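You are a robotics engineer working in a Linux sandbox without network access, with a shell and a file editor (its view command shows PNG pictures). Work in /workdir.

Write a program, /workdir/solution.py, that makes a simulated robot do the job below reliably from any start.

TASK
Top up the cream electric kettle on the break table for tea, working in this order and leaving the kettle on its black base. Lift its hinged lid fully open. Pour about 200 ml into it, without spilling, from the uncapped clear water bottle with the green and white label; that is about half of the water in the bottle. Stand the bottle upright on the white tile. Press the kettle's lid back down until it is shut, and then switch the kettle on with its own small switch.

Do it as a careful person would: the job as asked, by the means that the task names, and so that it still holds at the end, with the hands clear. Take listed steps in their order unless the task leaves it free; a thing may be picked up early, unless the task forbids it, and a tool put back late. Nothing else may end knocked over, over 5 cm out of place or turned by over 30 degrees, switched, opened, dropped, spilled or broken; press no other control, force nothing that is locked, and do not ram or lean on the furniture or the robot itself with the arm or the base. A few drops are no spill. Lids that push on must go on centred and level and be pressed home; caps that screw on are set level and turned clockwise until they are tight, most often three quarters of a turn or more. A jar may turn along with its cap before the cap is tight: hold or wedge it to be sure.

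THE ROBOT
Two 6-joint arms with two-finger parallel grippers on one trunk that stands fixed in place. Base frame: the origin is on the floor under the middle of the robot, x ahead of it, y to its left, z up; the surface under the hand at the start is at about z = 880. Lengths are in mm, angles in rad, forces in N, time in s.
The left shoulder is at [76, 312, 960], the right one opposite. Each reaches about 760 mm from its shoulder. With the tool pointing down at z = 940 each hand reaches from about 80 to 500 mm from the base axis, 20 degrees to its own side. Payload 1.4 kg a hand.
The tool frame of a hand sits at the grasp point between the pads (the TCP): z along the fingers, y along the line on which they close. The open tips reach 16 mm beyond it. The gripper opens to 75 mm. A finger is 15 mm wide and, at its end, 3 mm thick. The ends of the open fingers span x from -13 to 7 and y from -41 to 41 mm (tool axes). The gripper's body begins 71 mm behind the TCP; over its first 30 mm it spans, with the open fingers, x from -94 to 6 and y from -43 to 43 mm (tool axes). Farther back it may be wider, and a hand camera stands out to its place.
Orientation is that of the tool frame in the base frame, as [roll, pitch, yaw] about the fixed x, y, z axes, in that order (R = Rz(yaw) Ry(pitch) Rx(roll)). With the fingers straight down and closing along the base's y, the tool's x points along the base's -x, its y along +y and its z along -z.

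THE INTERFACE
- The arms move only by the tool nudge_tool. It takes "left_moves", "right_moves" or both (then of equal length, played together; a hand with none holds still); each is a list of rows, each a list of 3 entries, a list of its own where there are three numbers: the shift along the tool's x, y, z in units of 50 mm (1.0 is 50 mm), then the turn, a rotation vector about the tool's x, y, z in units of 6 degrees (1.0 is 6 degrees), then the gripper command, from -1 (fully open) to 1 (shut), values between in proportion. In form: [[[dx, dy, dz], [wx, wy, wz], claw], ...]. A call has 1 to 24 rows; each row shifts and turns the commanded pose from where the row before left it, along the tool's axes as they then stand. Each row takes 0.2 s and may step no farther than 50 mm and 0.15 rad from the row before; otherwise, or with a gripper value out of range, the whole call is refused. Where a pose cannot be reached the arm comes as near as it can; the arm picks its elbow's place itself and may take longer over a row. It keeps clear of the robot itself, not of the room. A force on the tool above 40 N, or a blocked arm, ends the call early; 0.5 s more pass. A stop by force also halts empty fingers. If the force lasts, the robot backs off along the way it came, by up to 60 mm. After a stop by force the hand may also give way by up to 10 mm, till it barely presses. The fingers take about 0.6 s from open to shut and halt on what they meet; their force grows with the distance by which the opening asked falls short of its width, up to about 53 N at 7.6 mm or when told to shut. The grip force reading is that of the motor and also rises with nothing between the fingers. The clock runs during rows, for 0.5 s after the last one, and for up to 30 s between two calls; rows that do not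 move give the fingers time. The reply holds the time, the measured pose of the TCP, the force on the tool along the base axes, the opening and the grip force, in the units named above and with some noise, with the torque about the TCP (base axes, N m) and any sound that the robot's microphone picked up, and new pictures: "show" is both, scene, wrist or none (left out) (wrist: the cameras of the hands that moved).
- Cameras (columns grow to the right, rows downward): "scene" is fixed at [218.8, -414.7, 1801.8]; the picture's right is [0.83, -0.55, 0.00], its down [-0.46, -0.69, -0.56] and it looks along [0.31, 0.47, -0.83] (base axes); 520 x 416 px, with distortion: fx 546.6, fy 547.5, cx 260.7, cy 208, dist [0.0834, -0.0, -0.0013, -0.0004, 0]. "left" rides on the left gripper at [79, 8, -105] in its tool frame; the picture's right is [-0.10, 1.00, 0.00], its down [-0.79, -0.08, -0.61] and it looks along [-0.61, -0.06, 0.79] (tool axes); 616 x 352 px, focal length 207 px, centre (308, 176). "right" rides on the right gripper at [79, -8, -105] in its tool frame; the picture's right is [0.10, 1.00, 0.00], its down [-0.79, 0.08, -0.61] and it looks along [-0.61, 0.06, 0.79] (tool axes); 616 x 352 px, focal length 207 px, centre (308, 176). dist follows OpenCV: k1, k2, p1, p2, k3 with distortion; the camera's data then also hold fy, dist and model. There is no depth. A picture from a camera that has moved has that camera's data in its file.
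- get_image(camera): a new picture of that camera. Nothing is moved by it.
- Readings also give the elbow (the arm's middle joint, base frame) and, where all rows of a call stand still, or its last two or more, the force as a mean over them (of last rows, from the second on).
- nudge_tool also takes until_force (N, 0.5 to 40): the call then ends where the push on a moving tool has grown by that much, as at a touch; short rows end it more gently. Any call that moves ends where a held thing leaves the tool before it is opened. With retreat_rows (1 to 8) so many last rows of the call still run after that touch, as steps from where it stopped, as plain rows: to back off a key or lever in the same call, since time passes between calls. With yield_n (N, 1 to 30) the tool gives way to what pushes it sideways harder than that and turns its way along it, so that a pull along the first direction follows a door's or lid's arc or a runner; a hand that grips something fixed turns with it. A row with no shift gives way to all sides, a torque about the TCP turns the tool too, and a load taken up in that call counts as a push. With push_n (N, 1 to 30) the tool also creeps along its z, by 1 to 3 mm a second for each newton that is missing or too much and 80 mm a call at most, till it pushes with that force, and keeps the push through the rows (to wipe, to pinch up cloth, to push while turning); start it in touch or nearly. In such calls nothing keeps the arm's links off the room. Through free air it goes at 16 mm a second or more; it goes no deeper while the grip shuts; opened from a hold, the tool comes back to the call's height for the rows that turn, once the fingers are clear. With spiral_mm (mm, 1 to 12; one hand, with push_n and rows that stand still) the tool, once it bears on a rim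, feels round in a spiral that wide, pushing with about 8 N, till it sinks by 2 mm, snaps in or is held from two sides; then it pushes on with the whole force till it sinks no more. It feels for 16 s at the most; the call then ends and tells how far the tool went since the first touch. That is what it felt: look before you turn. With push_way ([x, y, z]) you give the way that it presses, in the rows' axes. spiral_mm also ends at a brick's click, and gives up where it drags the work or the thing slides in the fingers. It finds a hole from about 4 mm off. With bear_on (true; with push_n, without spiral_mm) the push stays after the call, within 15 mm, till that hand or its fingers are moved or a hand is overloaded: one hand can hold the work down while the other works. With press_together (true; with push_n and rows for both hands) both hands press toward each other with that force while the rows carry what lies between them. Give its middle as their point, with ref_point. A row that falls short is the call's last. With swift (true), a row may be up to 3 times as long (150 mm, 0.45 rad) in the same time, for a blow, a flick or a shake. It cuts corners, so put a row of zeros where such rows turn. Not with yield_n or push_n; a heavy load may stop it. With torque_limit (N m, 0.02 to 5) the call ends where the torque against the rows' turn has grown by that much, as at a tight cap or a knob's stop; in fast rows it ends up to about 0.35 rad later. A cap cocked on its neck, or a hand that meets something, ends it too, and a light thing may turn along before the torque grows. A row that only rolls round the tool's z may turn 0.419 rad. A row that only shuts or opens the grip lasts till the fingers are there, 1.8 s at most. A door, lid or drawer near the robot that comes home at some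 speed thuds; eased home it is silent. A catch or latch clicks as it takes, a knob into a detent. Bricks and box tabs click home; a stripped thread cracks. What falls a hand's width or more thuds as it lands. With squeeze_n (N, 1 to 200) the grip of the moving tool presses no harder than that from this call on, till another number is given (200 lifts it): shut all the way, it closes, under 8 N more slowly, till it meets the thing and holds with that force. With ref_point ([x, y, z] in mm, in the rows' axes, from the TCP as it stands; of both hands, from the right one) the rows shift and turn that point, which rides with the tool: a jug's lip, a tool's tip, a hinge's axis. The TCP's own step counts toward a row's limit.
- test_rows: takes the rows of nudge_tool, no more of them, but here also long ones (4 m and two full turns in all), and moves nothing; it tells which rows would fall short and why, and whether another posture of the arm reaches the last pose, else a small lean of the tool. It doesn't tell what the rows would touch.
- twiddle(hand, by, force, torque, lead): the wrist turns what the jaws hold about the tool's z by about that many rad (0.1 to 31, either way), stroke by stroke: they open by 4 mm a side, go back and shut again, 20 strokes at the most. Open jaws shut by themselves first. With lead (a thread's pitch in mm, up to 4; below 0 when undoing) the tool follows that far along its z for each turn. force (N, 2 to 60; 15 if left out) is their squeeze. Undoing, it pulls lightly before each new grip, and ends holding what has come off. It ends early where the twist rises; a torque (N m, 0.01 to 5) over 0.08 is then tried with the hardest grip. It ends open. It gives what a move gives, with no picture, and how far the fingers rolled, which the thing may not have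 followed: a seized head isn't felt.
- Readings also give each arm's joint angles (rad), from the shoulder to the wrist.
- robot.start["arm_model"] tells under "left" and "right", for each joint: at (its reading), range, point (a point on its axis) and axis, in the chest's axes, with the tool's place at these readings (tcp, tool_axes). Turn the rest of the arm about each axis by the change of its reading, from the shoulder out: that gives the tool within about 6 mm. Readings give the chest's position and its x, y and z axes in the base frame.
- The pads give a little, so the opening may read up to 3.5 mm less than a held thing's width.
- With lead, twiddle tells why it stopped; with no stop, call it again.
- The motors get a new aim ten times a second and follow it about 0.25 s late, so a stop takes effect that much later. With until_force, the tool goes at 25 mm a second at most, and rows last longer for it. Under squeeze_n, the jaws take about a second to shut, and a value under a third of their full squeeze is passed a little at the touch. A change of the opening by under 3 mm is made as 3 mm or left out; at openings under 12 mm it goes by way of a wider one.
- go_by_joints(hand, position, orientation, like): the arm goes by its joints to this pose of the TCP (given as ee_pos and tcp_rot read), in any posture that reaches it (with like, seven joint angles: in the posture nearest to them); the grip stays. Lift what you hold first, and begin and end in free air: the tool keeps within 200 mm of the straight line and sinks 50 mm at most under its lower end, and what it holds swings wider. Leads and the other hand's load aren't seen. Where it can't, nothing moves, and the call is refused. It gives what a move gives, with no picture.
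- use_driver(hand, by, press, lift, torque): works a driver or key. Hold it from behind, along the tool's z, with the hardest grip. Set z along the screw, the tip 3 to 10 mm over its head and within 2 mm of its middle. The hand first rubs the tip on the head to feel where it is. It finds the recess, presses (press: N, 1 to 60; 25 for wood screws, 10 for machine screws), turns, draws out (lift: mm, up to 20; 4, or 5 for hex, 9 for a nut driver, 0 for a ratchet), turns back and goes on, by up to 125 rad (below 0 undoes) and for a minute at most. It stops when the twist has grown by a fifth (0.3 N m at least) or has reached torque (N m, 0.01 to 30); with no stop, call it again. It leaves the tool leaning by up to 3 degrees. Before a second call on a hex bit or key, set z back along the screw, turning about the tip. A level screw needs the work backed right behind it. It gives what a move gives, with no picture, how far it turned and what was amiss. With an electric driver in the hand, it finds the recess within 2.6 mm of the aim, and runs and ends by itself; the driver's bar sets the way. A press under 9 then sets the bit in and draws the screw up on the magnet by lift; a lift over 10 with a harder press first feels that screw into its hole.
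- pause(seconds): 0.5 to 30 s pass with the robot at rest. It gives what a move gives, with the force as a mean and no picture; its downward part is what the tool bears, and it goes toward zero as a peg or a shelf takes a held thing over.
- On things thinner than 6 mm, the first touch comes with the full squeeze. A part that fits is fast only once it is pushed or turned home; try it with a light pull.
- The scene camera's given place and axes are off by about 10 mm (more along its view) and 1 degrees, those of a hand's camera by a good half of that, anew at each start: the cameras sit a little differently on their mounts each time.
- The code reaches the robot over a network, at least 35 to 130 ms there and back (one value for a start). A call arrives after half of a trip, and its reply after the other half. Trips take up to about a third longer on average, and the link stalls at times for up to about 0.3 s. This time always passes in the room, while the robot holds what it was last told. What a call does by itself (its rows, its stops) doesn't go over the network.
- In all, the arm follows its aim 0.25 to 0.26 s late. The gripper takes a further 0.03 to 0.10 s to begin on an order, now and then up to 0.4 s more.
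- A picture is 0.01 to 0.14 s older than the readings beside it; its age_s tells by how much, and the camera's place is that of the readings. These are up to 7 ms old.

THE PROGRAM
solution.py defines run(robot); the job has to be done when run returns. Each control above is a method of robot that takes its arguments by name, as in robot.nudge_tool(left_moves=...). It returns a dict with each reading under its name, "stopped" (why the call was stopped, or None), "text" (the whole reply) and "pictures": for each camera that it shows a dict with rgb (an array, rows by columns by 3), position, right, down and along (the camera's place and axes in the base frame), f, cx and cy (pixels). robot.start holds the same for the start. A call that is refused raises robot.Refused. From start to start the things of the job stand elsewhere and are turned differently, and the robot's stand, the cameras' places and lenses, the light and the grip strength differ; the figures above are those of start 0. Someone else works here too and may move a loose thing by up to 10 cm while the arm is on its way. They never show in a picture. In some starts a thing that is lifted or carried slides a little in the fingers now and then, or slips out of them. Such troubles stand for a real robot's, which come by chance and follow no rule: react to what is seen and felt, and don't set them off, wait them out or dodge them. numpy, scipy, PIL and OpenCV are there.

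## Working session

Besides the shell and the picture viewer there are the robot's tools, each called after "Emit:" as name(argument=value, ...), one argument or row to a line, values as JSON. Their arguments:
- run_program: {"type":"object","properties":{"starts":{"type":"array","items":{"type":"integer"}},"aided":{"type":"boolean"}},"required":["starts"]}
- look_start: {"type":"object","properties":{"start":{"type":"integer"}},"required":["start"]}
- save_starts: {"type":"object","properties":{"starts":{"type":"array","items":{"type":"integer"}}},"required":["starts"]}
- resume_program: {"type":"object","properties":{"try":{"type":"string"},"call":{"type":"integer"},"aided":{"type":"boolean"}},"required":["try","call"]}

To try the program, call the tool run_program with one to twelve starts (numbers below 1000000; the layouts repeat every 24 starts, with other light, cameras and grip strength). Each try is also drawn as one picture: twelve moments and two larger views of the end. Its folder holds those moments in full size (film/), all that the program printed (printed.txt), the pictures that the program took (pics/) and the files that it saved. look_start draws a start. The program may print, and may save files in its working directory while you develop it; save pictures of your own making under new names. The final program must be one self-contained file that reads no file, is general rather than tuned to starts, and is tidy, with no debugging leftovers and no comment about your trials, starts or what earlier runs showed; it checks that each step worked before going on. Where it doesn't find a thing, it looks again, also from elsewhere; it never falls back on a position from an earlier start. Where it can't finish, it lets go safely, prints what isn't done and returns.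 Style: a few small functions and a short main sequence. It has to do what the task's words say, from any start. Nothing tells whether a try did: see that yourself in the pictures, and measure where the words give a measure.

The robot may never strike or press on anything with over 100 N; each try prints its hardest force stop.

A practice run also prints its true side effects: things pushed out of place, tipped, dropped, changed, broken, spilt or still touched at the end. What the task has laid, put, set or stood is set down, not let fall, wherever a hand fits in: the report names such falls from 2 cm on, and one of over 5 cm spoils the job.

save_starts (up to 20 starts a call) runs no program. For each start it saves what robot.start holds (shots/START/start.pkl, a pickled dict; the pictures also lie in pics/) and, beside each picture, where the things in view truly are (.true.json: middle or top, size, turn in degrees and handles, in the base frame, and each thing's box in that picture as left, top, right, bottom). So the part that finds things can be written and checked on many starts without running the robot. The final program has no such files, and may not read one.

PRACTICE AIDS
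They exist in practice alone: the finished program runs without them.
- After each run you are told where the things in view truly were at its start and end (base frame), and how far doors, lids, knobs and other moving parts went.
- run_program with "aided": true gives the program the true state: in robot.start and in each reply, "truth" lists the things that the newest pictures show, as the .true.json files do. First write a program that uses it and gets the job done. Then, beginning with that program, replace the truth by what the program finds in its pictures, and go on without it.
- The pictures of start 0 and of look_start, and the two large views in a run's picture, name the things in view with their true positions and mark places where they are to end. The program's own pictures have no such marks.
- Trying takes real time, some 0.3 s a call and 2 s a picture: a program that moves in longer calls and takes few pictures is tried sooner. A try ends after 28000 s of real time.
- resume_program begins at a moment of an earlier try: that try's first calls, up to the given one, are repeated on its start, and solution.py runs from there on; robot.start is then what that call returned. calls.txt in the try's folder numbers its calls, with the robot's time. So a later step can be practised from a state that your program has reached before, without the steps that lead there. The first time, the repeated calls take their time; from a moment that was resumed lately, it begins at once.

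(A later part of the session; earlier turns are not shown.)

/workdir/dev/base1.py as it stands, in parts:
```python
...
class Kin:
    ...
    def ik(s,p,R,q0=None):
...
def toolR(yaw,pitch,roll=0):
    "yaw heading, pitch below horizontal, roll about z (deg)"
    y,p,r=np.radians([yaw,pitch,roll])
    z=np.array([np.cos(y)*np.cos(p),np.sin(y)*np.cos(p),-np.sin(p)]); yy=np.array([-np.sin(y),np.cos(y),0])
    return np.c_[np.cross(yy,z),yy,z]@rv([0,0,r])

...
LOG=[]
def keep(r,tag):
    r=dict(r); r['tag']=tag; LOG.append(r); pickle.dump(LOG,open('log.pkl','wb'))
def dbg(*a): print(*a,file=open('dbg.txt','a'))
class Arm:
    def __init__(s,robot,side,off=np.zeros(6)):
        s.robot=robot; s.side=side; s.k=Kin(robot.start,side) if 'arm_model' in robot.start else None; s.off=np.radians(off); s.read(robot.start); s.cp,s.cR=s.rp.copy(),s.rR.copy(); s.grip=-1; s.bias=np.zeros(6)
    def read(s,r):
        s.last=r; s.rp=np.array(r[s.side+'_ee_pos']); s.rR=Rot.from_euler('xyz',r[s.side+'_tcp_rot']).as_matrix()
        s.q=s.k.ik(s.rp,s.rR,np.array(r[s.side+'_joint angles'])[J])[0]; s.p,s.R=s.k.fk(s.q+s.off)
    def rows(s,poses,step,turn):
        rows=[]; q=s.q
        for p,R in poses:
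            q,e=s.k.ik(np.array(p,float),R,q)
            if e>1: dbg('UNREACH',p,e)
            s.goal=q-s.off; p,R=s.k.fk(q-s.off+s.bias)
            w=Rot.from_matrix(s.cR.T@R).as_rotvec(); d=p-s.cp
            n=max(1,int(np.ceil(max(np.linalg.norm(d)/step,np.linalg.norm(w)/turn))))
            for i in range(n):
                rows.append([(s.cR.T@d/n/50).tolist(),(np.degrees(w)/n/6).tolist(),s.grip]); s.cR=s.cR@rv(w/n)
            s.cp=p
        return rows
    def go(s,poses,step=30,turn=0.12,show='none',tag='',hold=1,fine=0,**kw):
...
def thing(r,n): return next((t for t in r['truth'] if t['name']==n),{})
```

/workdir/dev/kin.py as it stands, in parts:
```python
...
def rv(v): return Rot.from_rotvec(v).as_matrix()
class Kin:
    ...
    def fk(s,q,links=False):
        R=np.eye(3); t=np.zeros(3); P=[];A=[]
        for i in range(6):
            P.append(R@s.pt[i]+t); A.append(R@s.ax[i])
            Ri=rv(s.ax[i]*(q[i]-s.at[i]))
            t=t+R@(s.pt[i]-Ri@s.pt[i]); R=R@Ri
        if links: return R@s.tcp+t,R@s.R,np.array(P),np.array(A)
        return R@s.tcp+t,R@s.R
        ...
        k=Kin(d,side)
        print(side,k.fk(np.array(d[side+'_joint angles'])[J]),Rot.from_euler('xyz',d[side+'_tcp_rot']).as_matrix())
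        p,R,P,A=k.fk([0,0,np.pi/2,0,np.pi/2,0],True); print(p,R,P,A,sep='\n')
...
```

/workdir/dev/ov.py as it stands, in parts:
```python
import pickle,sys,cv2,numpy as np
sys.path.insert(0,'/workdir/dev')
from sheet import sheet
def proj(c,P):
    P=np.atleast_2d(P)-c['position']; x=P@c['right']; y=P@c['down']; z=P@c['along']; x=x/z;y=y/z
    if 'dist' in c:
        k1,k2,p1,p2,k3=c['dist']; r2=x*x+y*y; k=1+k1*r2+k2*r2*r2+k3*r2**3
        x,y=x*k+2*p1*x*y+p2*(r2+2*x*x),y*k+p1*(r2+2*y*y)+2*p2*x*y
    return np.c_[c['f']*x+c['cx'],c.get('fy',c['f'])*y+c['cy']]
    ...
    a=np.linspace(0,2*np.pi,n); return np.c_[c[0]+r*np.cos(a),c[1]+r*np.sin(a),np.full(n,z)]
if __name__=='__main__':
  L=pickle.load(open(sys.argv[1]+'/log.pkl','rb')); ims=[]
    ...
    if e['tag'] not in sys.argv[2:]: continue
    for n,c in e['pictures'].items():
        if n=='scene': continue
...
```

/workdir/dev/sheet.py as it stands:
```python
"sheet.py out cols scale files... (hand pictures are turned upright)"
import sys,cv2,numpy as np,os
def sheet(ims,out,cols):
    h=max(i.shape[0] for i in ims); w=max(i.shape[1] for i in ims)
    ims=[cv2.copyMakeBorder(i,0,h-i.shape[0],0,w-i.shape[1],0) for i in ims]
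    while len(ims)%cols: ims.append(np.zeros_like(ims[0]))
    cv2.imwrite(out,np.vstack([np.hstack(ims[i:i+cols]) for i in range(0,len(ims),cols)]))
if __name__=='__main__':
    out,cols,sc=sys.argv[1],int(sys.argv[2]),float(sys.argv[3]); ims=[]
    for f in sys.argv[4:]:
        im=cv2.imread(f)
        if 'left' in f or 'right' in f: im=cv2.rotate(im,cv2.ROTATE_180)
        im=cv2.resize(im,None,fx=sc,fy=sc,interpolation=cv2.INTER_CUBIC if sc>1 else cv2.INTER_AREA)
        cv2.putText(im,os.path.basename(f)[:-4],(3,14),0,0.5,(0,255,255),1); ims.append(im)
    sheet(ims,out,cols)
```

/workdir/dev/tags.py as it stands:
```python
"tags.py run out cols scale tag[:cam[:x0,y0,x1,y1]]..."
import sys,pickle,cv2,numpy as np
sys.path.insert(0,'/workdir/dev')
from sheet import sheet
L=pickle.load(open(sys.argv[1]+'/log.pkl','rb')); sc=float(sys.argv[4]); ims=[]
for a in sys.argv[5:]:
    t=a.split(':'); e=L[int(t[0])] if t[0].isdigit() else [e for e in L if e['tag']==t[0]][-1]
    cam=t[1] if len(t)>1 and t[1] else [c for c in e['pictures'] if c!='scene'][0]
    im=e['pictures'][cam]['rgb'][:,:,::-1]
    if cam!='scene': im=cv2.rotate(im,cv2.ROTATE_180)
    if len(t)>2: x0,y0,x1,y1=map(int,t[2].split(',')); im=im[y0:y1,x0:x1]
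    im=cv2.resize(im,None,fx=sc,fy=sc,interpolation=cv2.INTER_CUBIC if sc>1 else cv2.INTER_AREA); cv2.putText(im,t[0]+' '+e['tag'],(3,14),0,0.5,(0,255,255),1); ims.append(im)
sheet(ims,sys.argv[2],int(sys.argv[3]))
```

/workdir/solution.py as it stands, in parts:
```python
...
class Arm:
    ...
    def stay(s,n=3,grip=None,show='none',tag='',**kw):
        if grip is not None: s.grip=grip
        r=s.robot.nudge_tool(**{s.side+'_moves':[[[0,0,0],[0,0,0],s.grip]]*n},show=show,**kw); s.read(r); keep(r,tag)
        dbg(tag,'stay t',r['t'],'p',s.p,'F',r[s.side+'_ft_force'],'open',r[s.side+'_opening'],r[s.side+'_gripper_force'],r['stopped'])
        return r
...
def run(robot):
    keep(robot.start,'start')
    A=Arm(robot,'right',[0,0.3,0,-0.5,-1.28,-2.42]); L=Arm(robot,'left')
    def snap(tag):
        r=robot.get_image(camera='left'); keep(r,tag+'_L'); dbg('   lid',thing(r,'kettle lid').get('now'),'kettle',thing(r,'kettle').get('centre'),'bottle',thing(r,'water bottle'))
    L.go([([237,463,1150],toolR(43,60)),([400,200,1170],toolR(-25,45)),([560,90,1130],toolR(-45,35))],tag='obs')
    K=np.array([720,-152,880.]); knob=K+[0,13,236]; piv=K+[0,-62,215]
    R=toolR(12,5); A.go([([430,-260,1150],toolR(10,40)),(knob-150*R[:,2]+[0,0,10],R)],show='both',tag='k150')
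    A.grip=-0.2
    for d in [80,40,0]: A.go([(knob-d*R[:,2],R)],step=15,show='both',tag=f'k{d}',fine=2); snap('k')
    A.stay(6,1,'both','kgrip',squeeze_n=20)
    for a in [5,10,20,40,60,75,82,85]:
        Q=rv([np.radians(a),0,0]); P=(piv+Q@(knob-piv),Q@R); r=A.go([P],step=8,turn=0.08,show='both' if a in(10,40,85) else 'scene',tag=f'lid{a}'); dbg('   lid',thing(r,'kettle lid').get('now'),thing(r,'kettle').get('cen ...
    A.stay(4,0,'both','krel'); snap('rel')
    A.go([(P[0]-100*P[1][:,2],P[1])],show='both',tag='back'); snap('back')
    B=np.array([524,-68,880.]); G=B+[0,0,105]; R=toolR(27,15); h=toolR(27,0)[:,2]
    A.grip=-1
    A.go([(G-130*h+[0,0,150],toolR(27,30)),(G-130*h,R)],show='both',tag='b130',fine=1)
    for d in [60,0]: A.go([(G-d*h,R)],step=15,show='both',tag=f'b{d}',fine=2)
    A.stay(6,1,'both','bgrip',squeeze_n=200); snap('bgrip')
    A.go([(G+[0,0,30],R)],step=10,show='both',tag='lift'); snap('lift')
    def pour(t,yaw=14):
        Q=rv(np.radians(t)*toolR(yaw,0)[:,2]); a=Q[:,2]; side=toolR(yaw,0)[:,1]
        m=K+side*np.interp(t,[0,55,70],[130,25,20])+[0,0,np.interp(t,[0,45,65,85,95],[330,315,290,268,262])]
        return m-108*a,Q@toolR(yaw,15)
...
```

View /workdir/v/a.png

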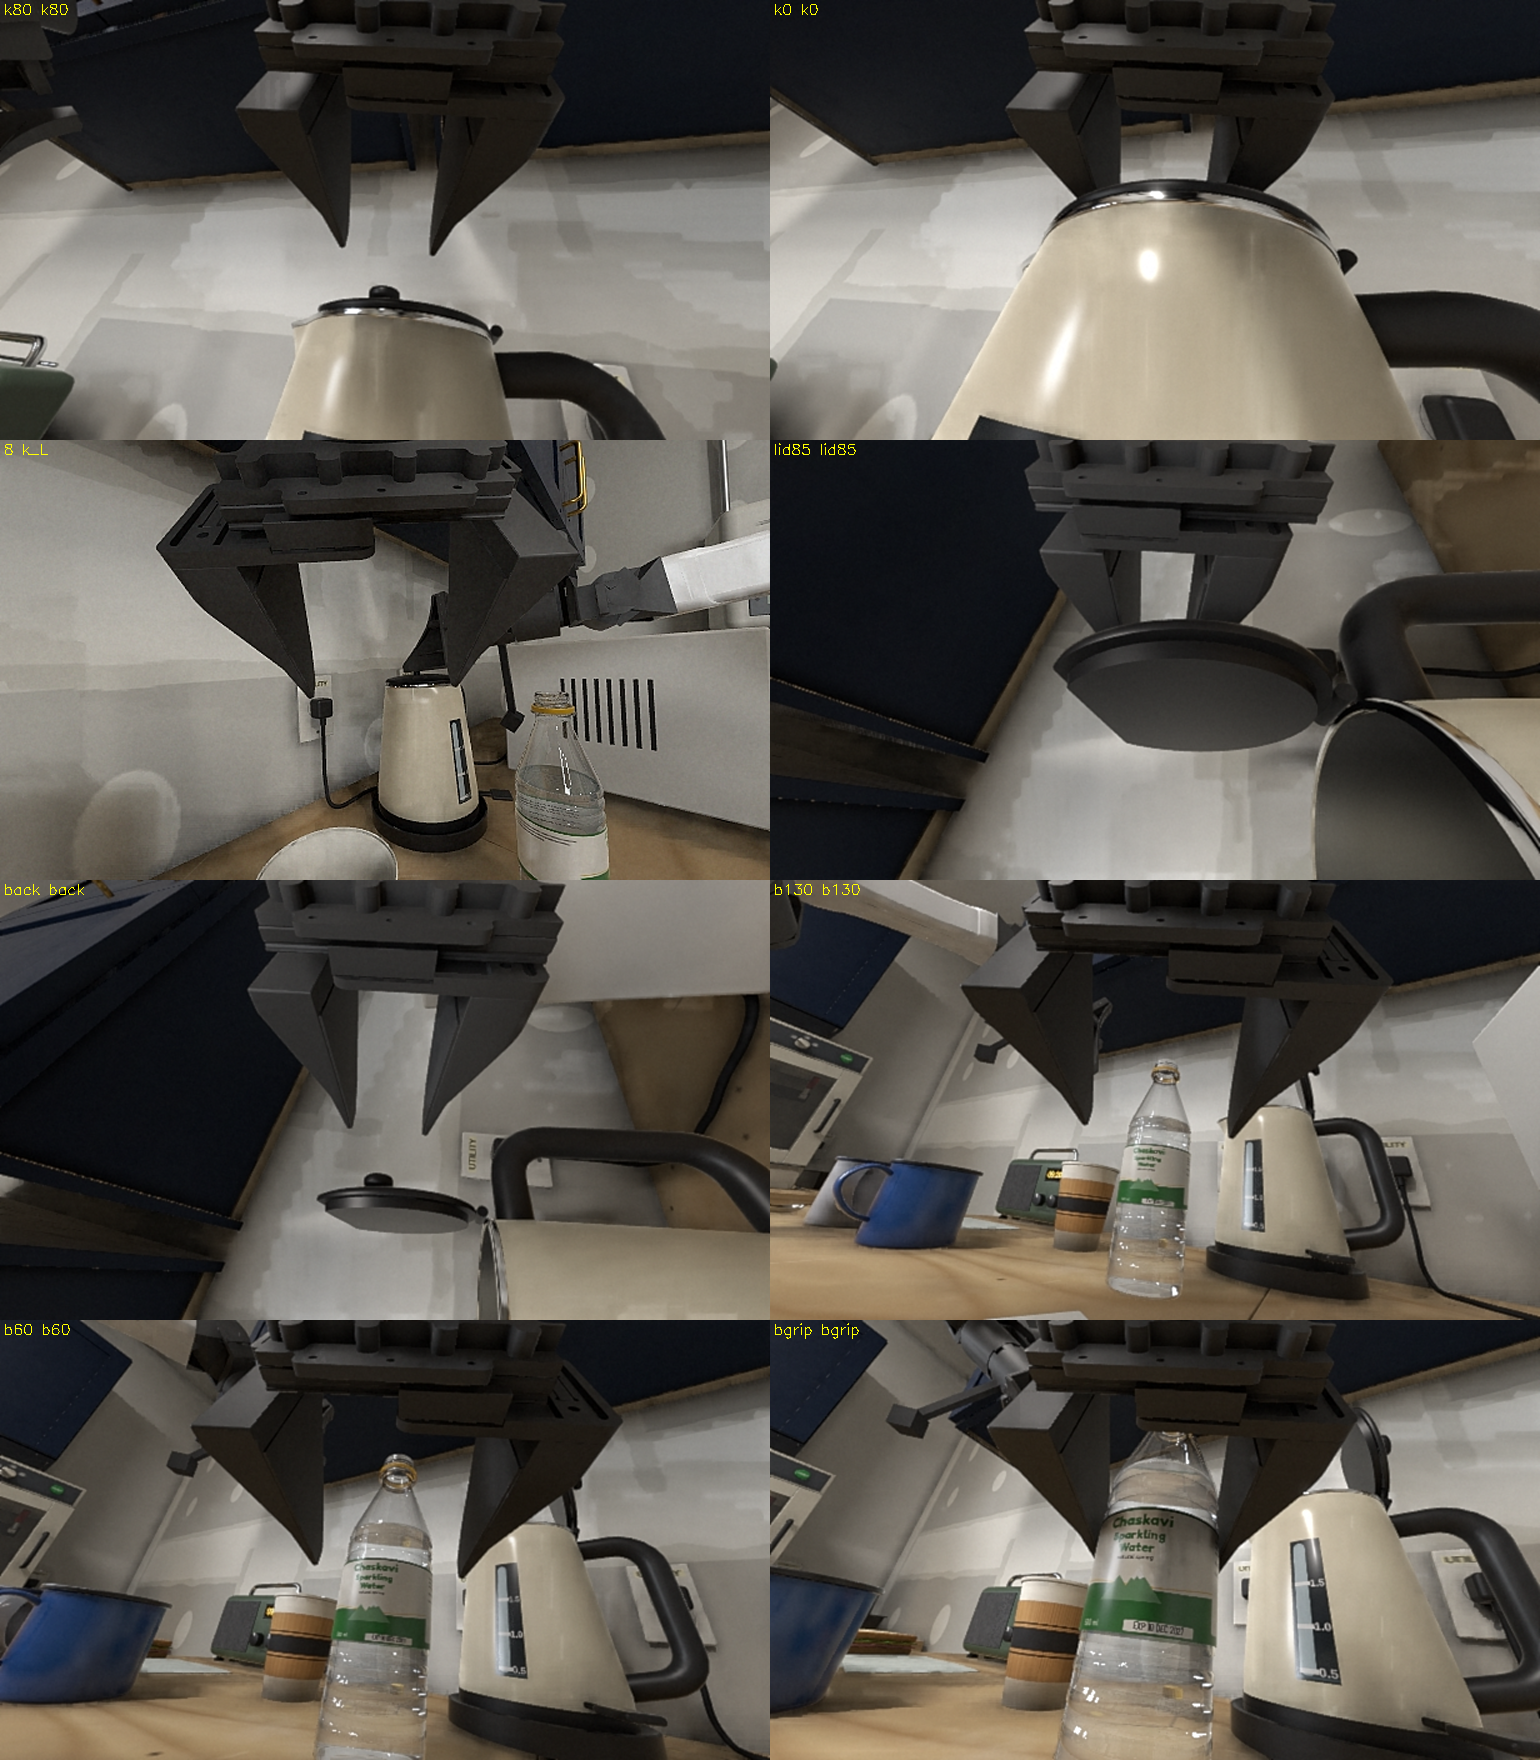

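View /workdir/v/b.png

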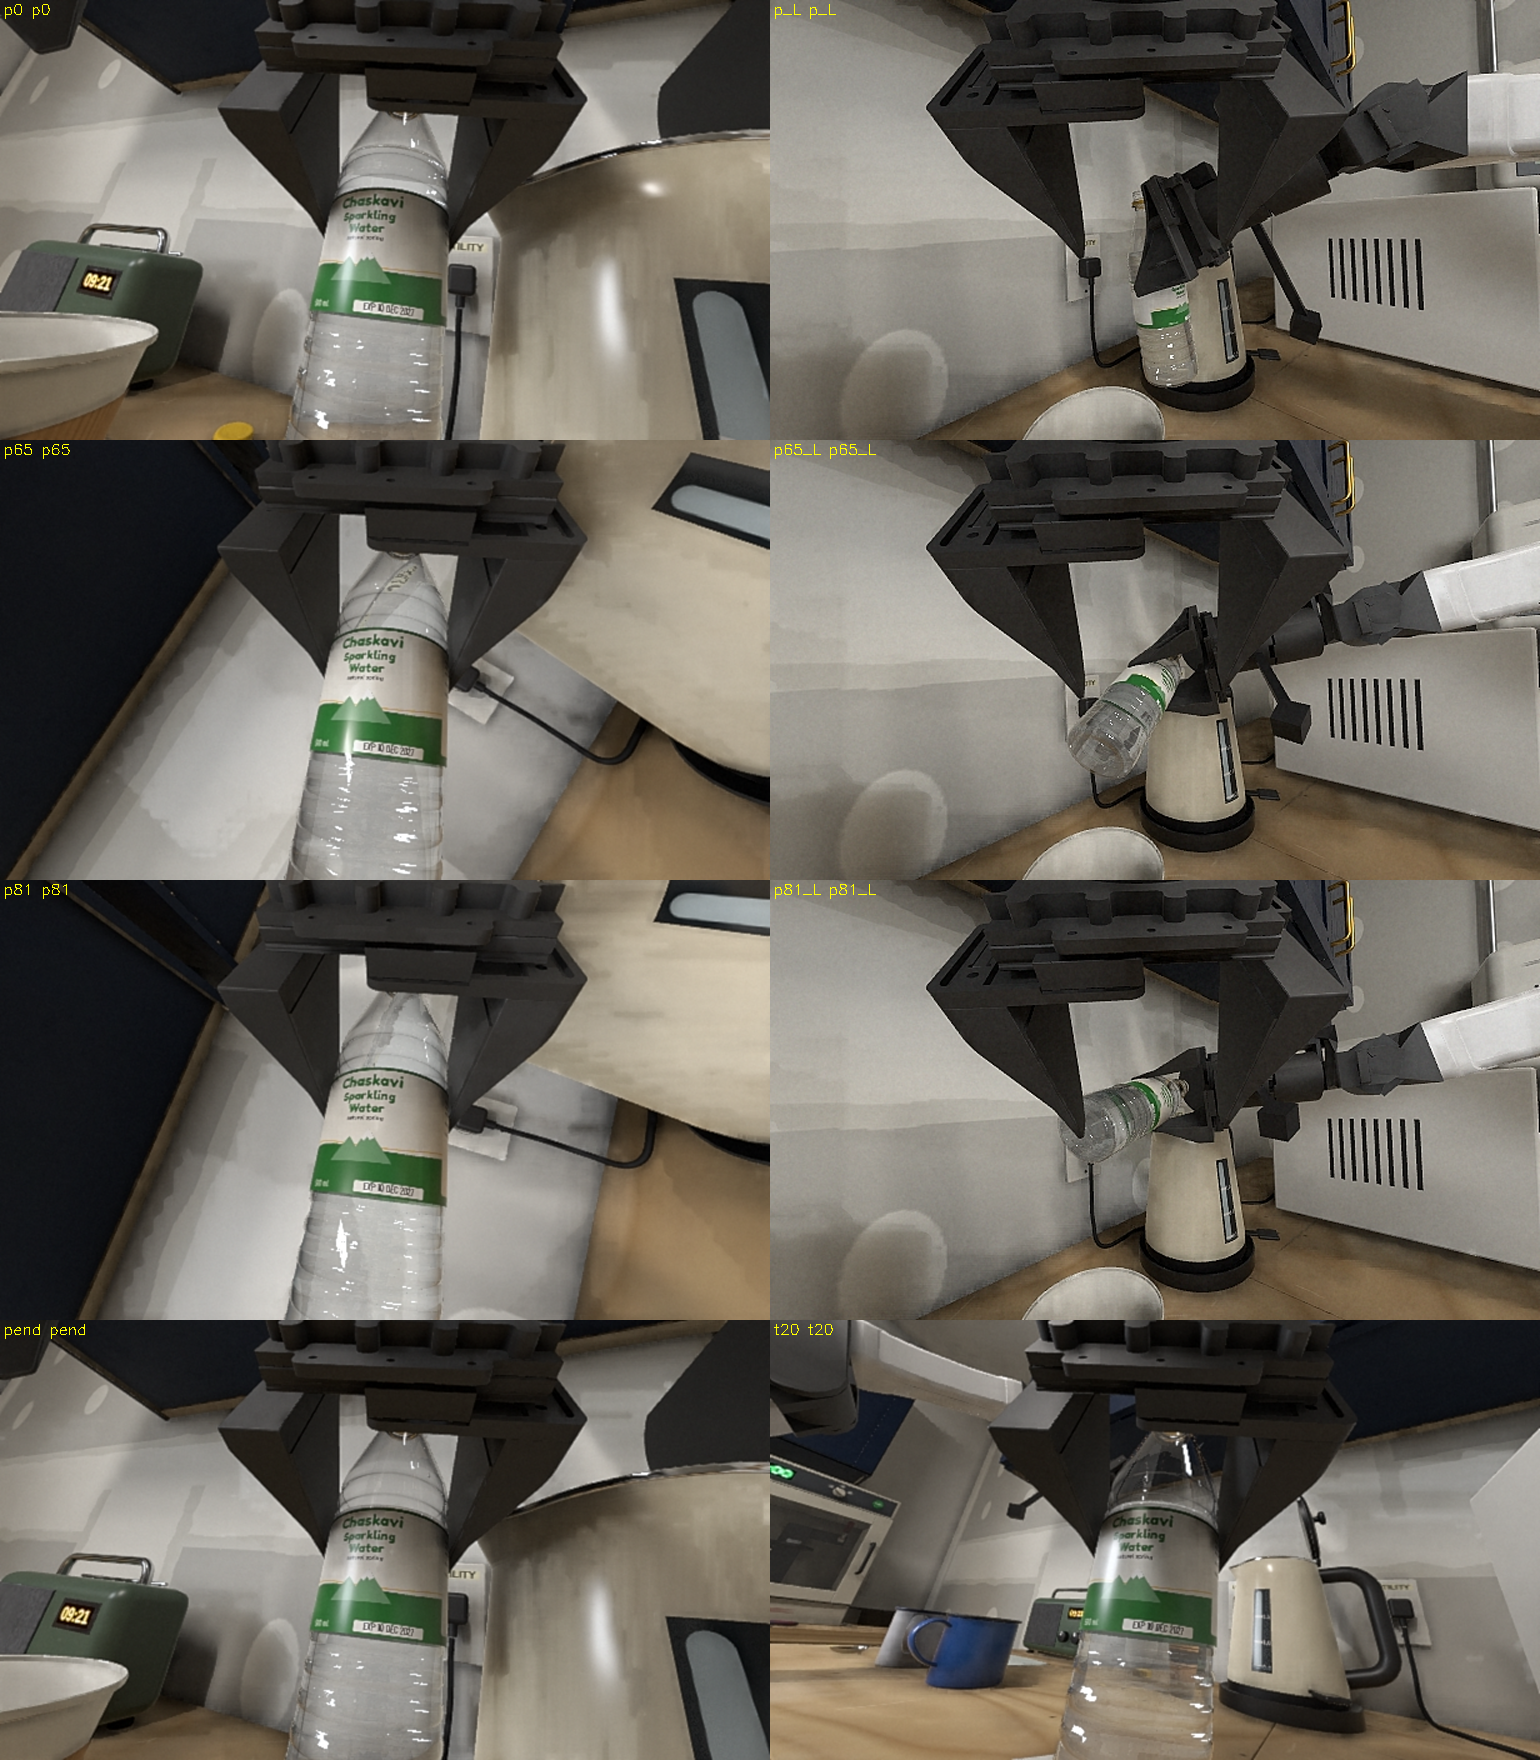

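```bash
cd /workdir; cat > dev/rect.py <<'E'
import sys,pickle,cv2,numpy as np
sys.path.insert(0,'/workdir/dev')
from kin import *
from ov import proj
from sheet import sheet
d=np.pi/180
def calib_cam(e,k,x,side='right'):
    c=dict(e['pictures'][side]); q=np.array(e[side+'_joint angles'])[J]; p,Rt,P,A=k.fk(q,True); t=c['position']
    w=x[:6]@A+Rt@x[9:12]; t=t+(x[:6,None]*np.cross(A,t-P)).sum(0)+Rt@x[6:9]; Q=rv(w)
    c.update(position=t,right=Q@c['right'],down=Q@c['down'],along=Q@c['along']); return c
def rect(c,o,u,v,U,V,S,grid=10):
    a,b=np.meshgrid(np.arange(U[0],U[1],1/S),np.arange(V[1],V[0],-1/S))
    m=proj(c,(np.array(o)+a[...,None]*u+b[...,None]*v).reshape(-1,3)).reshape(*a.shape,2).astype(np.float32)-0.5
    im=cv2.remap(np.ascontiguousarray(c['rgb'][:,:,::-1]),m[...,0],m[...,1],cv2.INTER_CUBIC); im=(255*(im/255.)**0.7).astype(np.uint8)
    for x in range(int(U[0]//grid+1)*grid,U[1],grid):
        for y in range(int(V[0]//grid+1)*grid,V[1],grid): cv2.circle(im,(int((x-U[0])*S),int((V[1]-y)*S)),1,(0,0,255) if x%50 or y%50 else (255,0,0),-1)
        if x%(2*grid)==0: cv2.putText(im,str(x),(int((x-U[0])*S)-10,im.shape[0]-4),0,0.35,(0,255,255),1)
    for y in range(int(V[0]//grid+1)*grid,V[1],grid): cv2.putText(im,str(y),(0,int((V[1]-y)*S)+4),0,0.35,(0,255,255),1)
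    return im
if __name__=='__main__':
    L=pickle.load(open('runs/005_start11/log.pkl','rb')); k=Kin(L[0],'right'); x=np.array([0,.3*d,0,-.5*d,-1.28*d,-2.42*d,-2.74,1.62,.08,-.03*d,-.41*d,-.2*d])
    g=lambda t: calib_cam([e for e in L if e['tag']==t][-1],k,x); Y=np.array([0,-1,0.]);Z=np.array([0,0,1.]); K=[720,-152,880]
    def face(c,o): n=np.array(o)-c['position']; return np.array([n[1],-n[0],0])/np.hypot(*n[:2])
    L2=pickle.load(open('runs/004_start11/log.pkl','rb')); V=[e for e in L2 if e['tag']=='v']
    B=[524,-68,880]
    ims=[rect(g('k150'),K,Y,Z,(-90,150),(110,260),3),rect(g('back'),K,Y,Z,(-90,150),(190,340),3),rect(g('bgrip'),K,Y,Z,(-90,150),(-20,240),3),rect(calib_cam(V[10],k,x),K,Y,Z,(-90,150),(-20,240),3)]
    cv2.imwrite('v/a.png',np.vstack([np.hstack(ims[:2]),np.hstack(ims[2:])]))
    ims=[rect(c,B,face(c,B),Z,(-45,45),(-20,230),3.5) for c in [g('b130'),g('b60'),calib_cam(V[3],k,x),calib_cam(V[14],k,x)]]
    cv2.imwrite('v/b.png',np.hstack(ims))
E
python3 dev/rect.py
```

```text
(no output)
```

View /workdir/v/a.png

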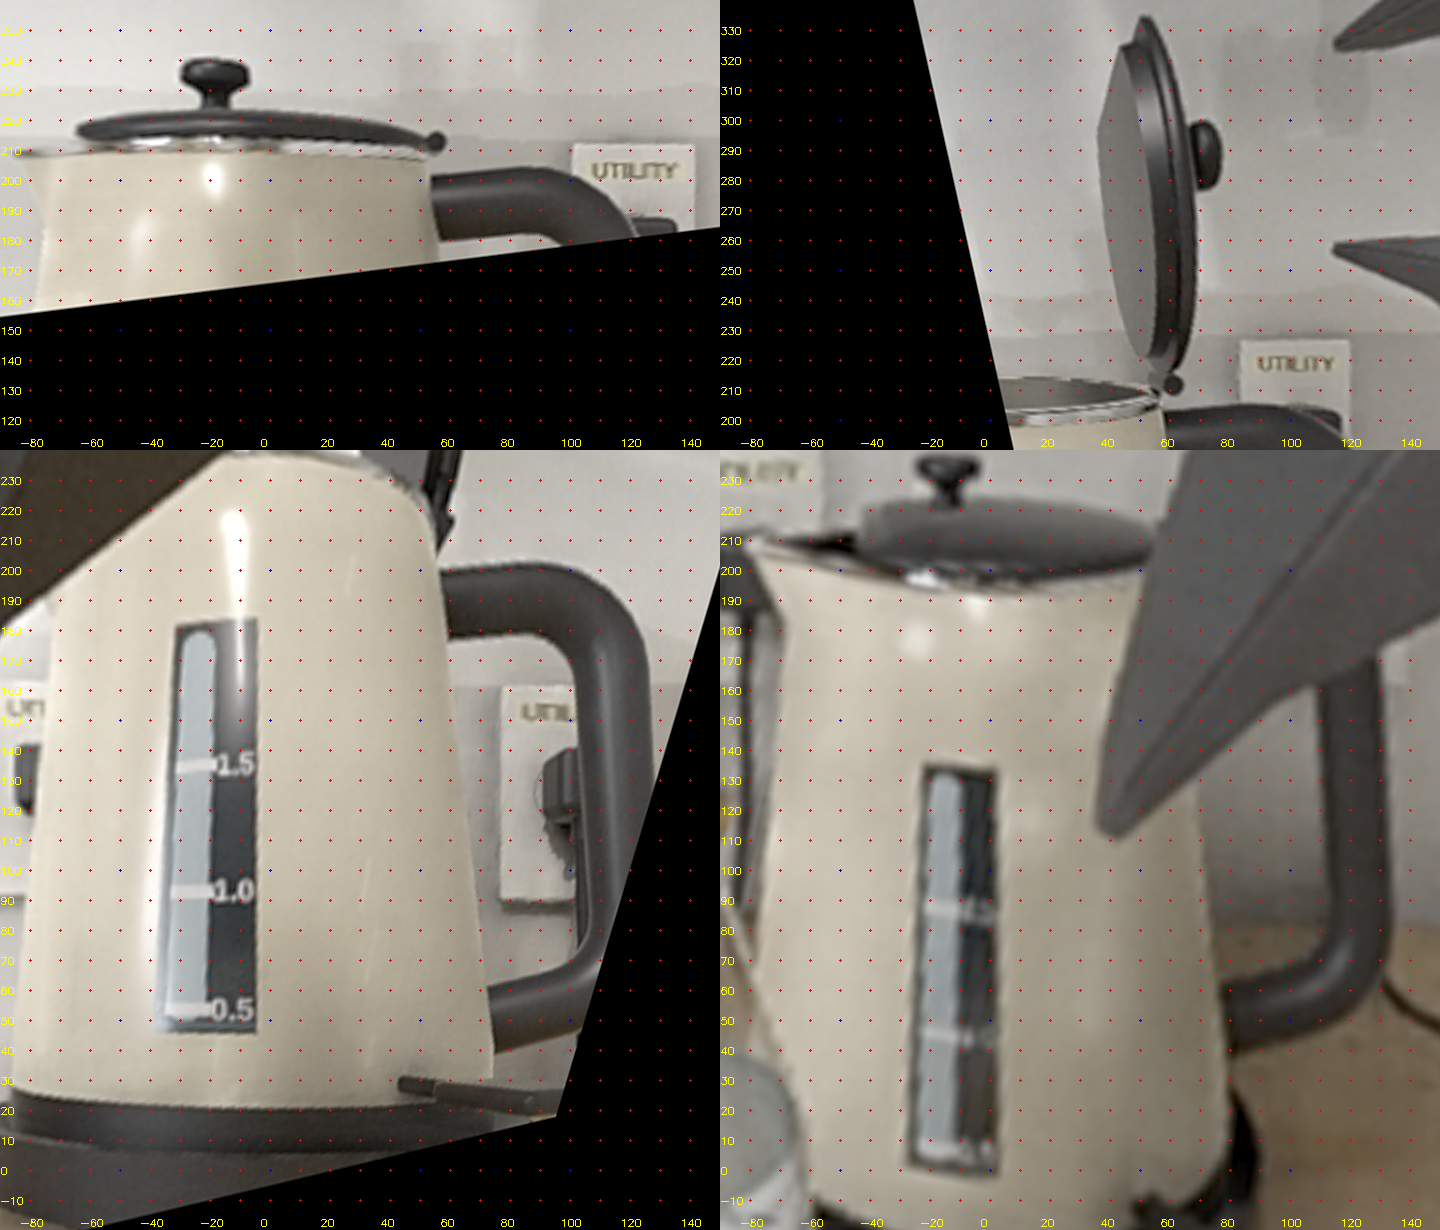

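View /workdir/v/b.png

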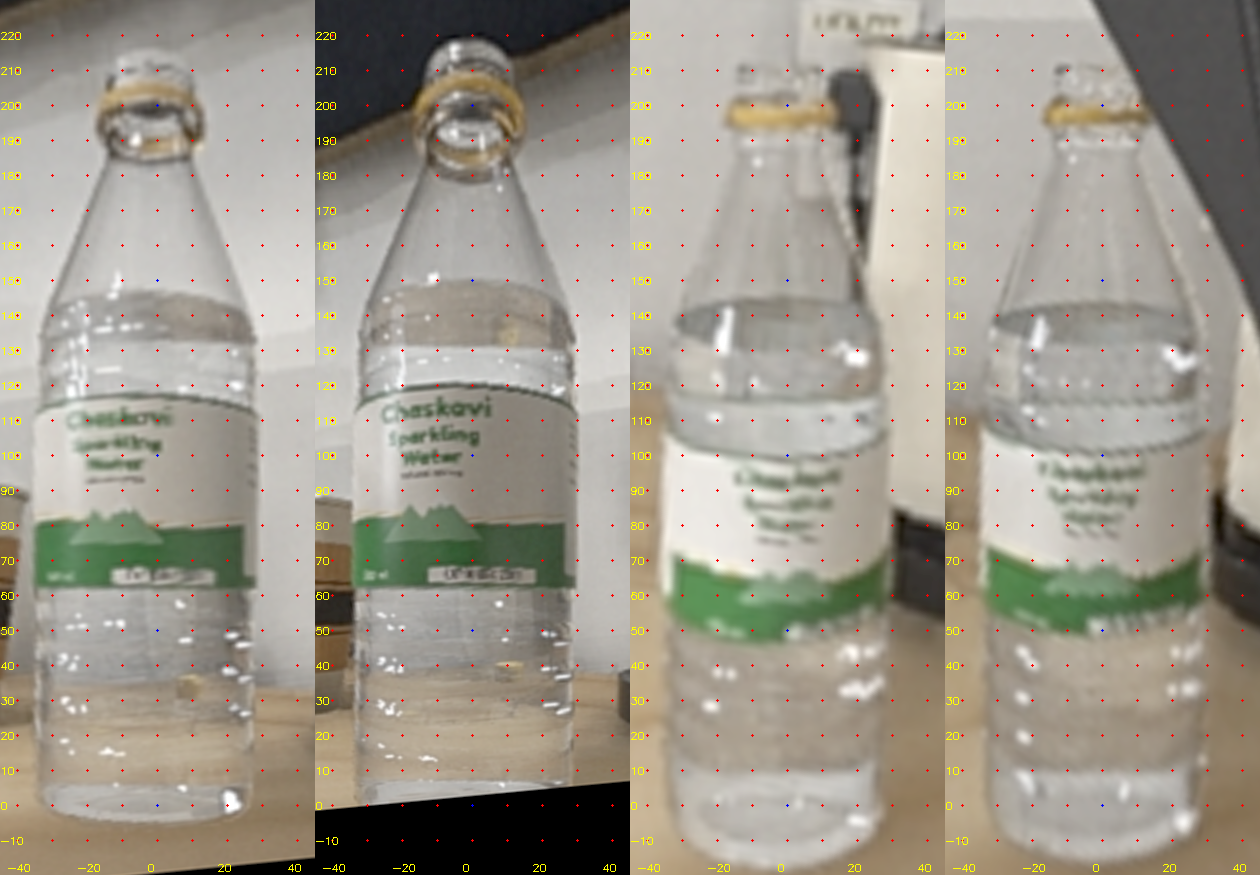

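```bash
cd /workdir; grep -n "53.8\|55.5\|52\.\|51\." runs/005_start11/calls.txt; python3 - <<'E'
s=open('dev/base1.py').read()
s=s.replace("s.goal=q-s.off; p,R=s.k.fk(q-s.off+s.bias)","""s.goal=q-s.off; _,_,P,A=s.k.fk(q,True); c=p+R@s.com
            s.qc=q-s.off+s.bias+(np.cross(A,c-P)@[0,0,s.w]+np.cross(A,p-P)@s.push)/1000/KP; p,R=s.k.fk(s.qc)""")
s=s.replace("s.bias=np.zeros(6)\n    def read","s.bias=np.zeros(6); s.w=0; s.com=np.zeros(3); s.push=np.zeros(3)\n    def read")
s=s.replace("Kin(robot.start,side) if 'arm_model' in robot.start else None","Kin(robot.start if 'arm_model' in robot.start else pickle.load(open('/workdir/shots/11/start.pkl','rb')),side)")
s=s.replace("        keep(r,tag)\n        return r\n    def stay","        keep(dict(r,qc=s.qc,q=s.q),tag)\n        return r\n    def stay")
s=s.replace("LOG=[]","LOG=[]; KP=np.array([80,80,80,10,10,10.])")
open('dev/base1.py','w').write(s)
E
cat dev/base1.py > solution.py; cat >> solution.py <<'E'
def run(robot):
    keep(robot.start,'start'); dbg(list(robot.start))
    A=Arm(robot,'right',[0,0.3,0,-0.5,-1.28,-2.42]); A.grip=1
    K=np.array([720,-152,880.]); B=np.array([524,-68,880.]); G=B+[0,0,105]; R=toolR(27,15)
    q,_=A.k.ik(G,R,A.q); A.cp,A.cR=A.k.fk(q-A.off+BIAS)
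    def snap(tag):
        r=robot.get_image(camera='left'); keep(r,tag+'_L'); dbg('   kettle',thing(r,'kettle').get('centre'),'bottle',thing(r,'water bottle'))
    def weigh(pose,tag,n=2):
        for i in range(n):
            for sg in (1,-1):
                A.bias=sg*np.radians([0,-2,-2,-3,0,0]); rows=A.rows([pose],8,0.03); A.bias=np.zeros(6); rows+=A.rows([pose],5,0.015)
                for j in range(0,len(rows),24): robot.nudge_tool(right_moves=rows[j:j+24])
                r=robot.pause(seconds=3); A.read(r); keep(dict(r,qc=A.qc,q=A.q,sg=sg),tag)
    A.w=4.3; A.com=R.T@[0,0,-35]
    A.go([(G+[0,0,30],R)],step=5,tag='lift'); snap('lift')
    A.go([(G+[0,0,80],R)],step=10,tag='lift'); weigh((G+[0,0,80],R),'w_up')
    def pour(t,yaw=14):
        Q=rv(np.radians(t)*toolR(yaw,0)[:,2]); a=Q[:,2]; side=toolR(yaw,0)[:,1]
        m=K+side*np.interp(t,[0,55,70],[130,25,20])+[0,0,np.interp(t,[0,45,65,85,95],[340,330,305,280,270])]
        return m-108*a,Q@toolR(yaw,15)
    A.go([(G+[0,0,200],R),pour(0)],tag='p0'); snap('p')
    A.go([pour(x) for x in range(5,56,5)],turn=0.05,tag='p55'); snap('p55'); weigh(pour(55),'w0')
    for t,w in [(72,4.3),(76,4),(80,3.3),(83,2.8),(86,2.3),(90,1.7),(105,0.4)]:
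        A.go([pour(x) for x in np.arange(t,55,-2.)[::-1]],turn=0.025,hold=1,show='both',tag=f'p{t}a')
        A.w=w
        for i in range(3): A.go([pour(t)],hold=8,tag=f'p{t}')
        snap(f'p{t}')
        A.go([pour(x) for x in np.linspace(t,55,6)],turn=0.08,tag='back'); weigh(pour(55),f'w{t}')
E
sed -i 's/^LOG=\[\];/BIAS=np.zeros(6); LOG=[];/' solution.py; grep -n "b0 right" runs/005_start11/dbg.txt | cut -c1-150
```

```text
36:36 51.8 s nudge_tool
37:37 53.8 s nudge_tool
39:39 55.5 s nudge_tool
40:40 55.5 s get_image
41:b0 right t 49.9 p [521.6 -69.5 986.3] err [-2.4 -1.5  1.3] rot [ 0.4 -0.5  0.3] F [-3.8, -1.2, -0.7] open 75.0 0.0 []
42:b0 right t 50.8 p [524.1 -69.1 986.4] err [ 0.1 -1.1  1.4] rot [ 0.  -0.2 -0.2] F [-5.6, -2.3, -1.6] open 75.0 0.1 []
43:b0 right t 51.8 p [524.1 -68.4 984.3] err [ 0.1 -0.4 -0.7] rot [-0.1  0.2 -0.2] F [-3.6, -2.3, -0.2] open 75.0 0.0 []
```

```bash
cd /workdir; python3 - <<'E'
s=open('solution.py').read()
s=s.replace("; A.grip=1\n","\n    L=Arm(robot,'left'); L.go([([237,463,1150],toolR(43,60)),([400,200,1170],toolR(-25,45)),([530,130,1130],toolR(-45,35))],tag='obs')\n")
s=s.replace("    q,_=A.k.ik(G,R,A.q); A.cp,A.cR=A.k.fk(q-A.off+BIAS)\n","""    knob=K+[0,13,236]; piv=K+[0,-62,215]
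    R=toolR(12,5); A.go([([430,-260,1150],toolR(10,40)),(knob-150*R[:,2]+[0,0,10],R)],tag='k150')
    A.grip=-0.2
    for d in [80,0]: A.go([(knob-d*R[:,2],R)],step=15,tag=f'k{d}',fine=2)
    A.stay(6,1,tag='kgrip',squeeze_n=20)
    P=[(piv+rv([np.radians(a),0,0])@(knob-piv),rv([np.radians(a),0,0])@R) for a in range(5,86,5)]; A.go(P,step=8,turn=0.09,tag='lid'); P=P[-1]
    A.stay(4,0,tag='krel'); A.go([(P[0]-100*P[1][:,2],P[1])],tag='back'); R=toolR(27,15); h=toolR(27,0)[:,2]; A.grip=-1
    A.go([(G-130*h+[0,0,150],toolR(27,30)),(G-130*h,R)],tag='b130')
    for d in [60,0]: A.go([(G-d*h,R)],step=15,tag=f'b{d}',fine=2)
    A.stay(6,1,tag='bgrip',squeeze_n=200)
""")
open('solution.py','w').write(s)
E
cat > dev/wan.py <<'E'
import sys,pickle; sys.path.insert(0,'/workdir/dev')
from kin import *
np.set_printoptions(precision=2,suppress=True,linewidth=170)
L=pickle.load(open(sys.argv[1]+'/log.pkl','rb')); side='right'; k=Kin(L[0],side); G={}
for e in L:
    if 'sg' not in e: continue
    p,R,P,A=k.fk(e['q'],True); tau=np.cross(A,p-P)@np.array(e[side+'_mean force'])/1000+A@np.array(e[side+'_moment'])
    lev=np.cross(A,p-35*np.array([0,0,1])-P)@[0,0,-1]/1000
    G.setdefault(e['tag'],[]).append(np.r_[e['sg'],np.degrees(e['q']-e['qc']),tau[1:4],e[side+'_mean force'][2],lev[1:4]])
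for t,v in G.items():
    v=np.array(v); m=v.mean(0); print(t,'dq4',v[:,4],'dq',m[1:7],'tau',m[7:10],'kp',m[7:10]/np.radians(m[2:5]),'Fz %.2f'%m[10],'g',np.radians(m[2:5])*[80,80,10]/m[11:]/9.81*1000)
E
```

```text
(no output)
```

Emit:
run_program(
  starts=[11],
  aided=true,
)

```text
start 11: the program ran to its end; ended at 455 s after 148 calls; force stops 0; side effects: water tipped; water is still touched; picture: runs/006_start11/film.png
truly, at the start (base frame, mm): kettle lid middle [721.0, -155.0, 1095.0], turned to -0.0 degrees (shut 0.0, open 82.0); water bottle middle [524.0, -68.0, 986.0], turned -76.0 degrees; kettle middle [720.0, -183.0, 994.0], turned -90.0 degrees; white wall tile middle [366.0, -132.0, 884.0], turned 63.0 degrees; kettle switch middle [623.0, -208.0, 918.0], turned to 0.0 degrees (shut 0.0, open 14.0); teaspoon middle [450.0, 470.0, 887.0], turned -170.0 degrees; enamel mug middle [440.0, 320.0, 920.0], turned -120.0 degrees; microwave door middle [328.0, -544.0, 1021.0], turned to 0.0 degrees (shut 0.0, open 100.0); kettle base middle [720.0, -152.0, 891.0], turned -90.0 degrees; microwave cord middle [785.0, -380.0, 909.0]; enamel mug middle [440.0, 180.0, 920.0], turned -180.0 degrees; microwave plug middle [878.0, -330.0, 1050.0], turned -90.0 degrees; ham sandwich middle [600.0, 530.0, 898.0]; dish towel middle [613.0, 397.0, 881.0], its own corners [[543.0, 501.0, 881.0], [537.0, 304.0, 881.0], [675.0, 296.0, 881.0], [682.0, 493.0, 881.0]], 100% lying open; kettle cord middle [849.0, -94.0, 919.0]; paper cup middle [620.0, 100.0, 936.0], turned -180.0 degrees
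truly, at the end (base frame, mm): kettle lid middle [721.0, -205.0, 1152.0], turned to 81.9 degrees (shut 0.0, open 82.0); water bottle middle [699.0, -45.0, 1127.0], turned -102.0 degrees; kettle middle [720.0, -183.0, 994.0], turned -91.0 degrees; white wall tile middle [366.0, -132.0, 884.0], turned 63.0 degrees; kettle switch middle [623.0, -206.0, 918.0], turned to 0.0 degrees (shut 0.0, open 14.0); kettle plug middle [878.0, -60.0, 1050.0], turned -90.0 degrees; paper cup middle [620.0, 100.0, 936.0], turned -180.0 degrees; enamel mug middle [440.0, 180.0, 920.0], turned -180.0 degrees; kettle base middle [720.0, -152.0, 891.0], turned -90.0 degrees; kettle cord middle [849.0, -94.0, 919.0]; enamel mug middle [440.0, 320.0, 920.0], turned -120.0 degrees; lid middle [780.0, 120.0, 886.0], turned -180.0 degrees; radio tuning knob middle [741.0, 301.0, 936.0], turned to 0.0 degrees (shut 0.0, open 270.0); microwave plug middle [878.0, -330.0, 1050.0], turned -90.0 degrees; radio volume knob middle [741.0, 348.0, 936.0], turned to 0.0 degrees (shut 0.0, open 270.0); dish towel middle [613.0, 397.0, 881.0], its own corners [[543.0, 501.0, 881.0], [537.0, 304.0, 881.0], [675.0, 296.0, 881.0], [682.0, 493.0, 881.0]], 100% lying open
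truly, parts that move: kettle lid turns from 0 (shut) to 82 (open) degrees: -0 at the start, -0 to 82 on the way, 81.9 at the end; kettle switch turns from 0 (shut) to 14 (open) degrees: 0 at the start, 0 to 0 on the way, 0 at the end; microwave door turns from 0 (shut) to 100 (open) degrees: 0 at the start, 0 to 0 on the way, 0 at the end; radio tuning knob turns from 0 (shut) to 270 (open) degrees: 0 at the start, 0 to 0 on the way, 0 at the end; radio volume knob turns from 0 (shut) to 270 (open) degrees: 0 at the start, 0 to 0 on the way, 0 at the end
```

```bash
cd /workdir; python3 dev/wan.py runs/006_start11; grep -A60 "^lift" runs/006_start11/dbg.txt | sed -e "s/'name': 'water bottle', //; s/'size.*'tilt'/tilt/; s/ right t [0-9.]*//; s/F \[.*//; s/'foot.*//" | cut -c1-130 | grep -v "^back" | awk '!($1==p && c++==0){print} {if($1!=p)c=0; p=$1}' | head -44; python3 dev/tags.py runs/006_start11 v/a.png 3 1.6 p76a:scene:100,30,400,260 p80a:scene:100,30,400,260 p90a:scene:100,30,400,260 p80a:right:160,40,460,270 p83_L::160,90,460,320 p105_L::160,90,460,320
```

```text
w_up dq4 [4.91 5.37 5.04 5.68] dq [ 0.03  1.53  1.58  5.25  0.03 -0.07] tau [2.12 1.91 0.91] kp [79.78 69.43  9.88] Fz -4.17 g [436.81 481.08 423.92]
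w0 dq4 [5.36 5.76 5.04 5.76] dq [ 0.1   1.97  1.46  5.48  0.41 -1.48] tau [2.67 1.85 0.86] kp [77.44 72.43  8.97] Fz -4.02 g [425.25 439.77 429.21]
w72 dq4 [5.23 5.39 5.01 5.06] dq [ 0.01  1.9   2.1   5.17  0.39 -1.48] tau [3.12 2.53 1.32] kp [94.31 68.92 14.63] Fz -5.35 g [409.15 630.61 405.41]
w76 dq4 [4.38 5.54 4.44 5.41] dq [-0.12  1.85  2.12  4.94  0.33 -1.44] tau [2.86 2.35 1.25] kp [88.56 63.42 14.48] Fz -4.85 g [398.83 636.47 388.11]
w80 dq4 [4.03 4.74 3.88 4.82] dq [-0.21  1.64  2.18  4.37  0.19 -1.34] tau [2.85 2.53 1.4 ] kp [99.53 66.53 18.39] Fz -5.21 g [354.04 654.5  344.41]
w83 dq4 [3.01 4.21 3.77 4.54] dq [-0.29  1.8   1.09  3.89 -0.06 -1.29] tau [2.   1.46 0.72] kp [63.79 77.08 10.65] Fz -3.07 g [386.48 327.12 306.2 ]
w86 dq4 [2.68 3.73 3.53 3.44] dq [-0.16  1.63  0.62  3.35  0.1  -1.18] tau [1.69 1.27 0.64] kp [ 59.15 116.83  10.92] Fz -2.67 g [351.56 187.48 263.34]
w90 dq4 [1.67 3.26 1.87 2.96] dq [-0.16  1.39  0.17  2.44 -0.06 -0.77] tau [1.47 1.25 0.69] kp [ 60.24 410.66  16.15] Fz -2.62 g [299.87  52.54 191.83]
w105 dq4 [-0.61  0.58 -0.4   1.13] dq [-0.14  0.71 -0.34  0.17 -0.22  0.03] tau [0.4  0.45 0.27] kp [ 32.13 -75.06  89.33] Fz -0.96 g [ 153.54 -102.5    13.7 ]
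lift p [ 521.7  -68.7 1005.4] err [-2.3 -0.7 -9.6] rot [-0.7  1.1 -0.1] 
   kettle [720.0, -183.0, 994.0] bottle {'centre': [522.0, -70.0, 1005.0], tilt: 2, 
lift p [ 524.1  -67.4 1056.3] err [ 0.1  0.6 -8.7] rot [-0.5  0.6  0.1] 
p0 p [ 688.1  -25.7 1119.8] err [-0.5  0.2  7.8] rot [ 0.2 -1.2  0.2] 
   kettle [720.0, -183.0, 994.0] bottle {'centre': [690.0, -26.0, 1119.0], tilt: 1, 
p55 p [ 695.1  -40.  1127.5] err [ 2.5  1.9 -8.1] rot [-0.7  0.7  0.1] 
   kettle [720.0, -183.0, 994.0] bottle {'centre': [697.0, -41.0, 1125.0], tilt: 54, 
p72a p [ 692.3  -31.3 1133.2] err [ 2.   1.6 -9.7] rot [-0.7  1.  -0. ] 
p72 p [ 692.3  -31.4 1133.4] err [ 2.   1.5 -9.5] rot [-0.7  1.  -0. ] 
p72 p [ 692.3  -31.6 1133.6] err [ 2.   1.3 -9.3] rot [-0.6  0.9  0. ] 
   kettle [720.0, -183.0, 994.0] bottle {'centre': [694.0, -32.0, 1131.0], tilt: 71, 
p76a p [ 693.7  -30.1 1134.1] err [  3.9   0.8 -11. ] rot [-0.4  0.9 -0. ] 
p76 p [ 693.7  -30.3 1131.9] err [  3.9   0.6 -13.2] rot [-0.5  1.  -0.2] 
p76 p [ 693.6  -30.4 1132.1] err [  3.8   0.5 -13. ] rot [-0.5  1.  -0.2] 
   kettle [720.0, -183.0, 994.0] bottle {'centre': [696.0, -32.0, 1130.0], tilt: 75, 
p80a p [ 693.4  -29.9 1137.8] err [ 4.  -0.5 -9.7] rot [-0.7  0.6 -0.1] 
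p80 p [ 693.2  -30.1 1131.8] err [  3.8  -0.7 -15.7] rot [-0.7  1.6 -0.2] 
p80 p [ 693.2  -30.1 1131.9] err [  3.8  -0.7 -15.6] rot [-0.7  1.6 -0.2] 
   kettle [720.0, -183.0, 994.0] bottle {'centre': [695.0, -32.0, 1130.0], tilt: 79, 
p83a p [ 694.3  -29.2 1134.2] err [  5.1  -0.6 -15.2] rot [-1.1  1.3 -0.3] 
p83 p [ 694.8  -29.7 1134.4] err [  5.6  -1.1 -14.9] rot [-0.9  0.9 -0.2] 
p83 p [ 694.7  -29.8 1134.7] err [  5.5  -1.2 -14.6] rot [-0.9  0.9 -0.2] 
   kettle [720.0, -183.0, 994.0] bottle {'centre': [697.0, -32.0, 1133.0], tilt: 82, 
p86a p [ 694.   -28.8 1137.4] err [  4.9  -0.8 -14. ] rot [-1.2  1.1 -0.1] 
p86 p [ 693.8  -28.7 1137.7] err [  4.7  -0.7 -13.7] rot [-0.9  0.9 -0.1] 
p86 p [ 693.7  -28.7 1137.7] err [  4.6  -0.7 -13.7] rot [-0.9  0.9 -0.1] 
   kettle [720.0, -183.0, 994.0] bottle {'centre': [696.0, -31.0, 1137.0], tilt: 85, 
p90a p [ 694.8  -28.2 1144.1] err [  5.8  -0.4 -10.9] rot [-0.5  0.5 -0.2] 
p90 p [ 694.5  -27.7 1143.8] err [  5.5   0.1 -11.2] rot [-0.5  0.6 -0.1] 
p90 p [ 694.3  -27.8 1143.8] err [  5.3   0.  -11.2] rot [-0.5  0.6 -0.1] 
   kettle [720.0, -183.0, 994.0] bottle {'centre': [696.0, -30.0, 1143.0], tilt: 89, 
p105a p [ 692.5  -31.1 1175.8] err [ 2.6  0.3 -2.2] rot [ 0.4 -0.3  0.2] 
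p105 p [ 692.8  -31.  1173.8] err [ 2.9  0.4 -4.1] rot [0.2 0.1 0.3] 
p105 p [ 692.7  -31.  1174.1] err [ 2.8  0.4 -3.8] rot [0.3 0.1 0.2] 
   kettle [720.0, -183.0, 994.0] bottle {'centre': [694.0, -33.0, 1175.0], tilt: 105, 
```

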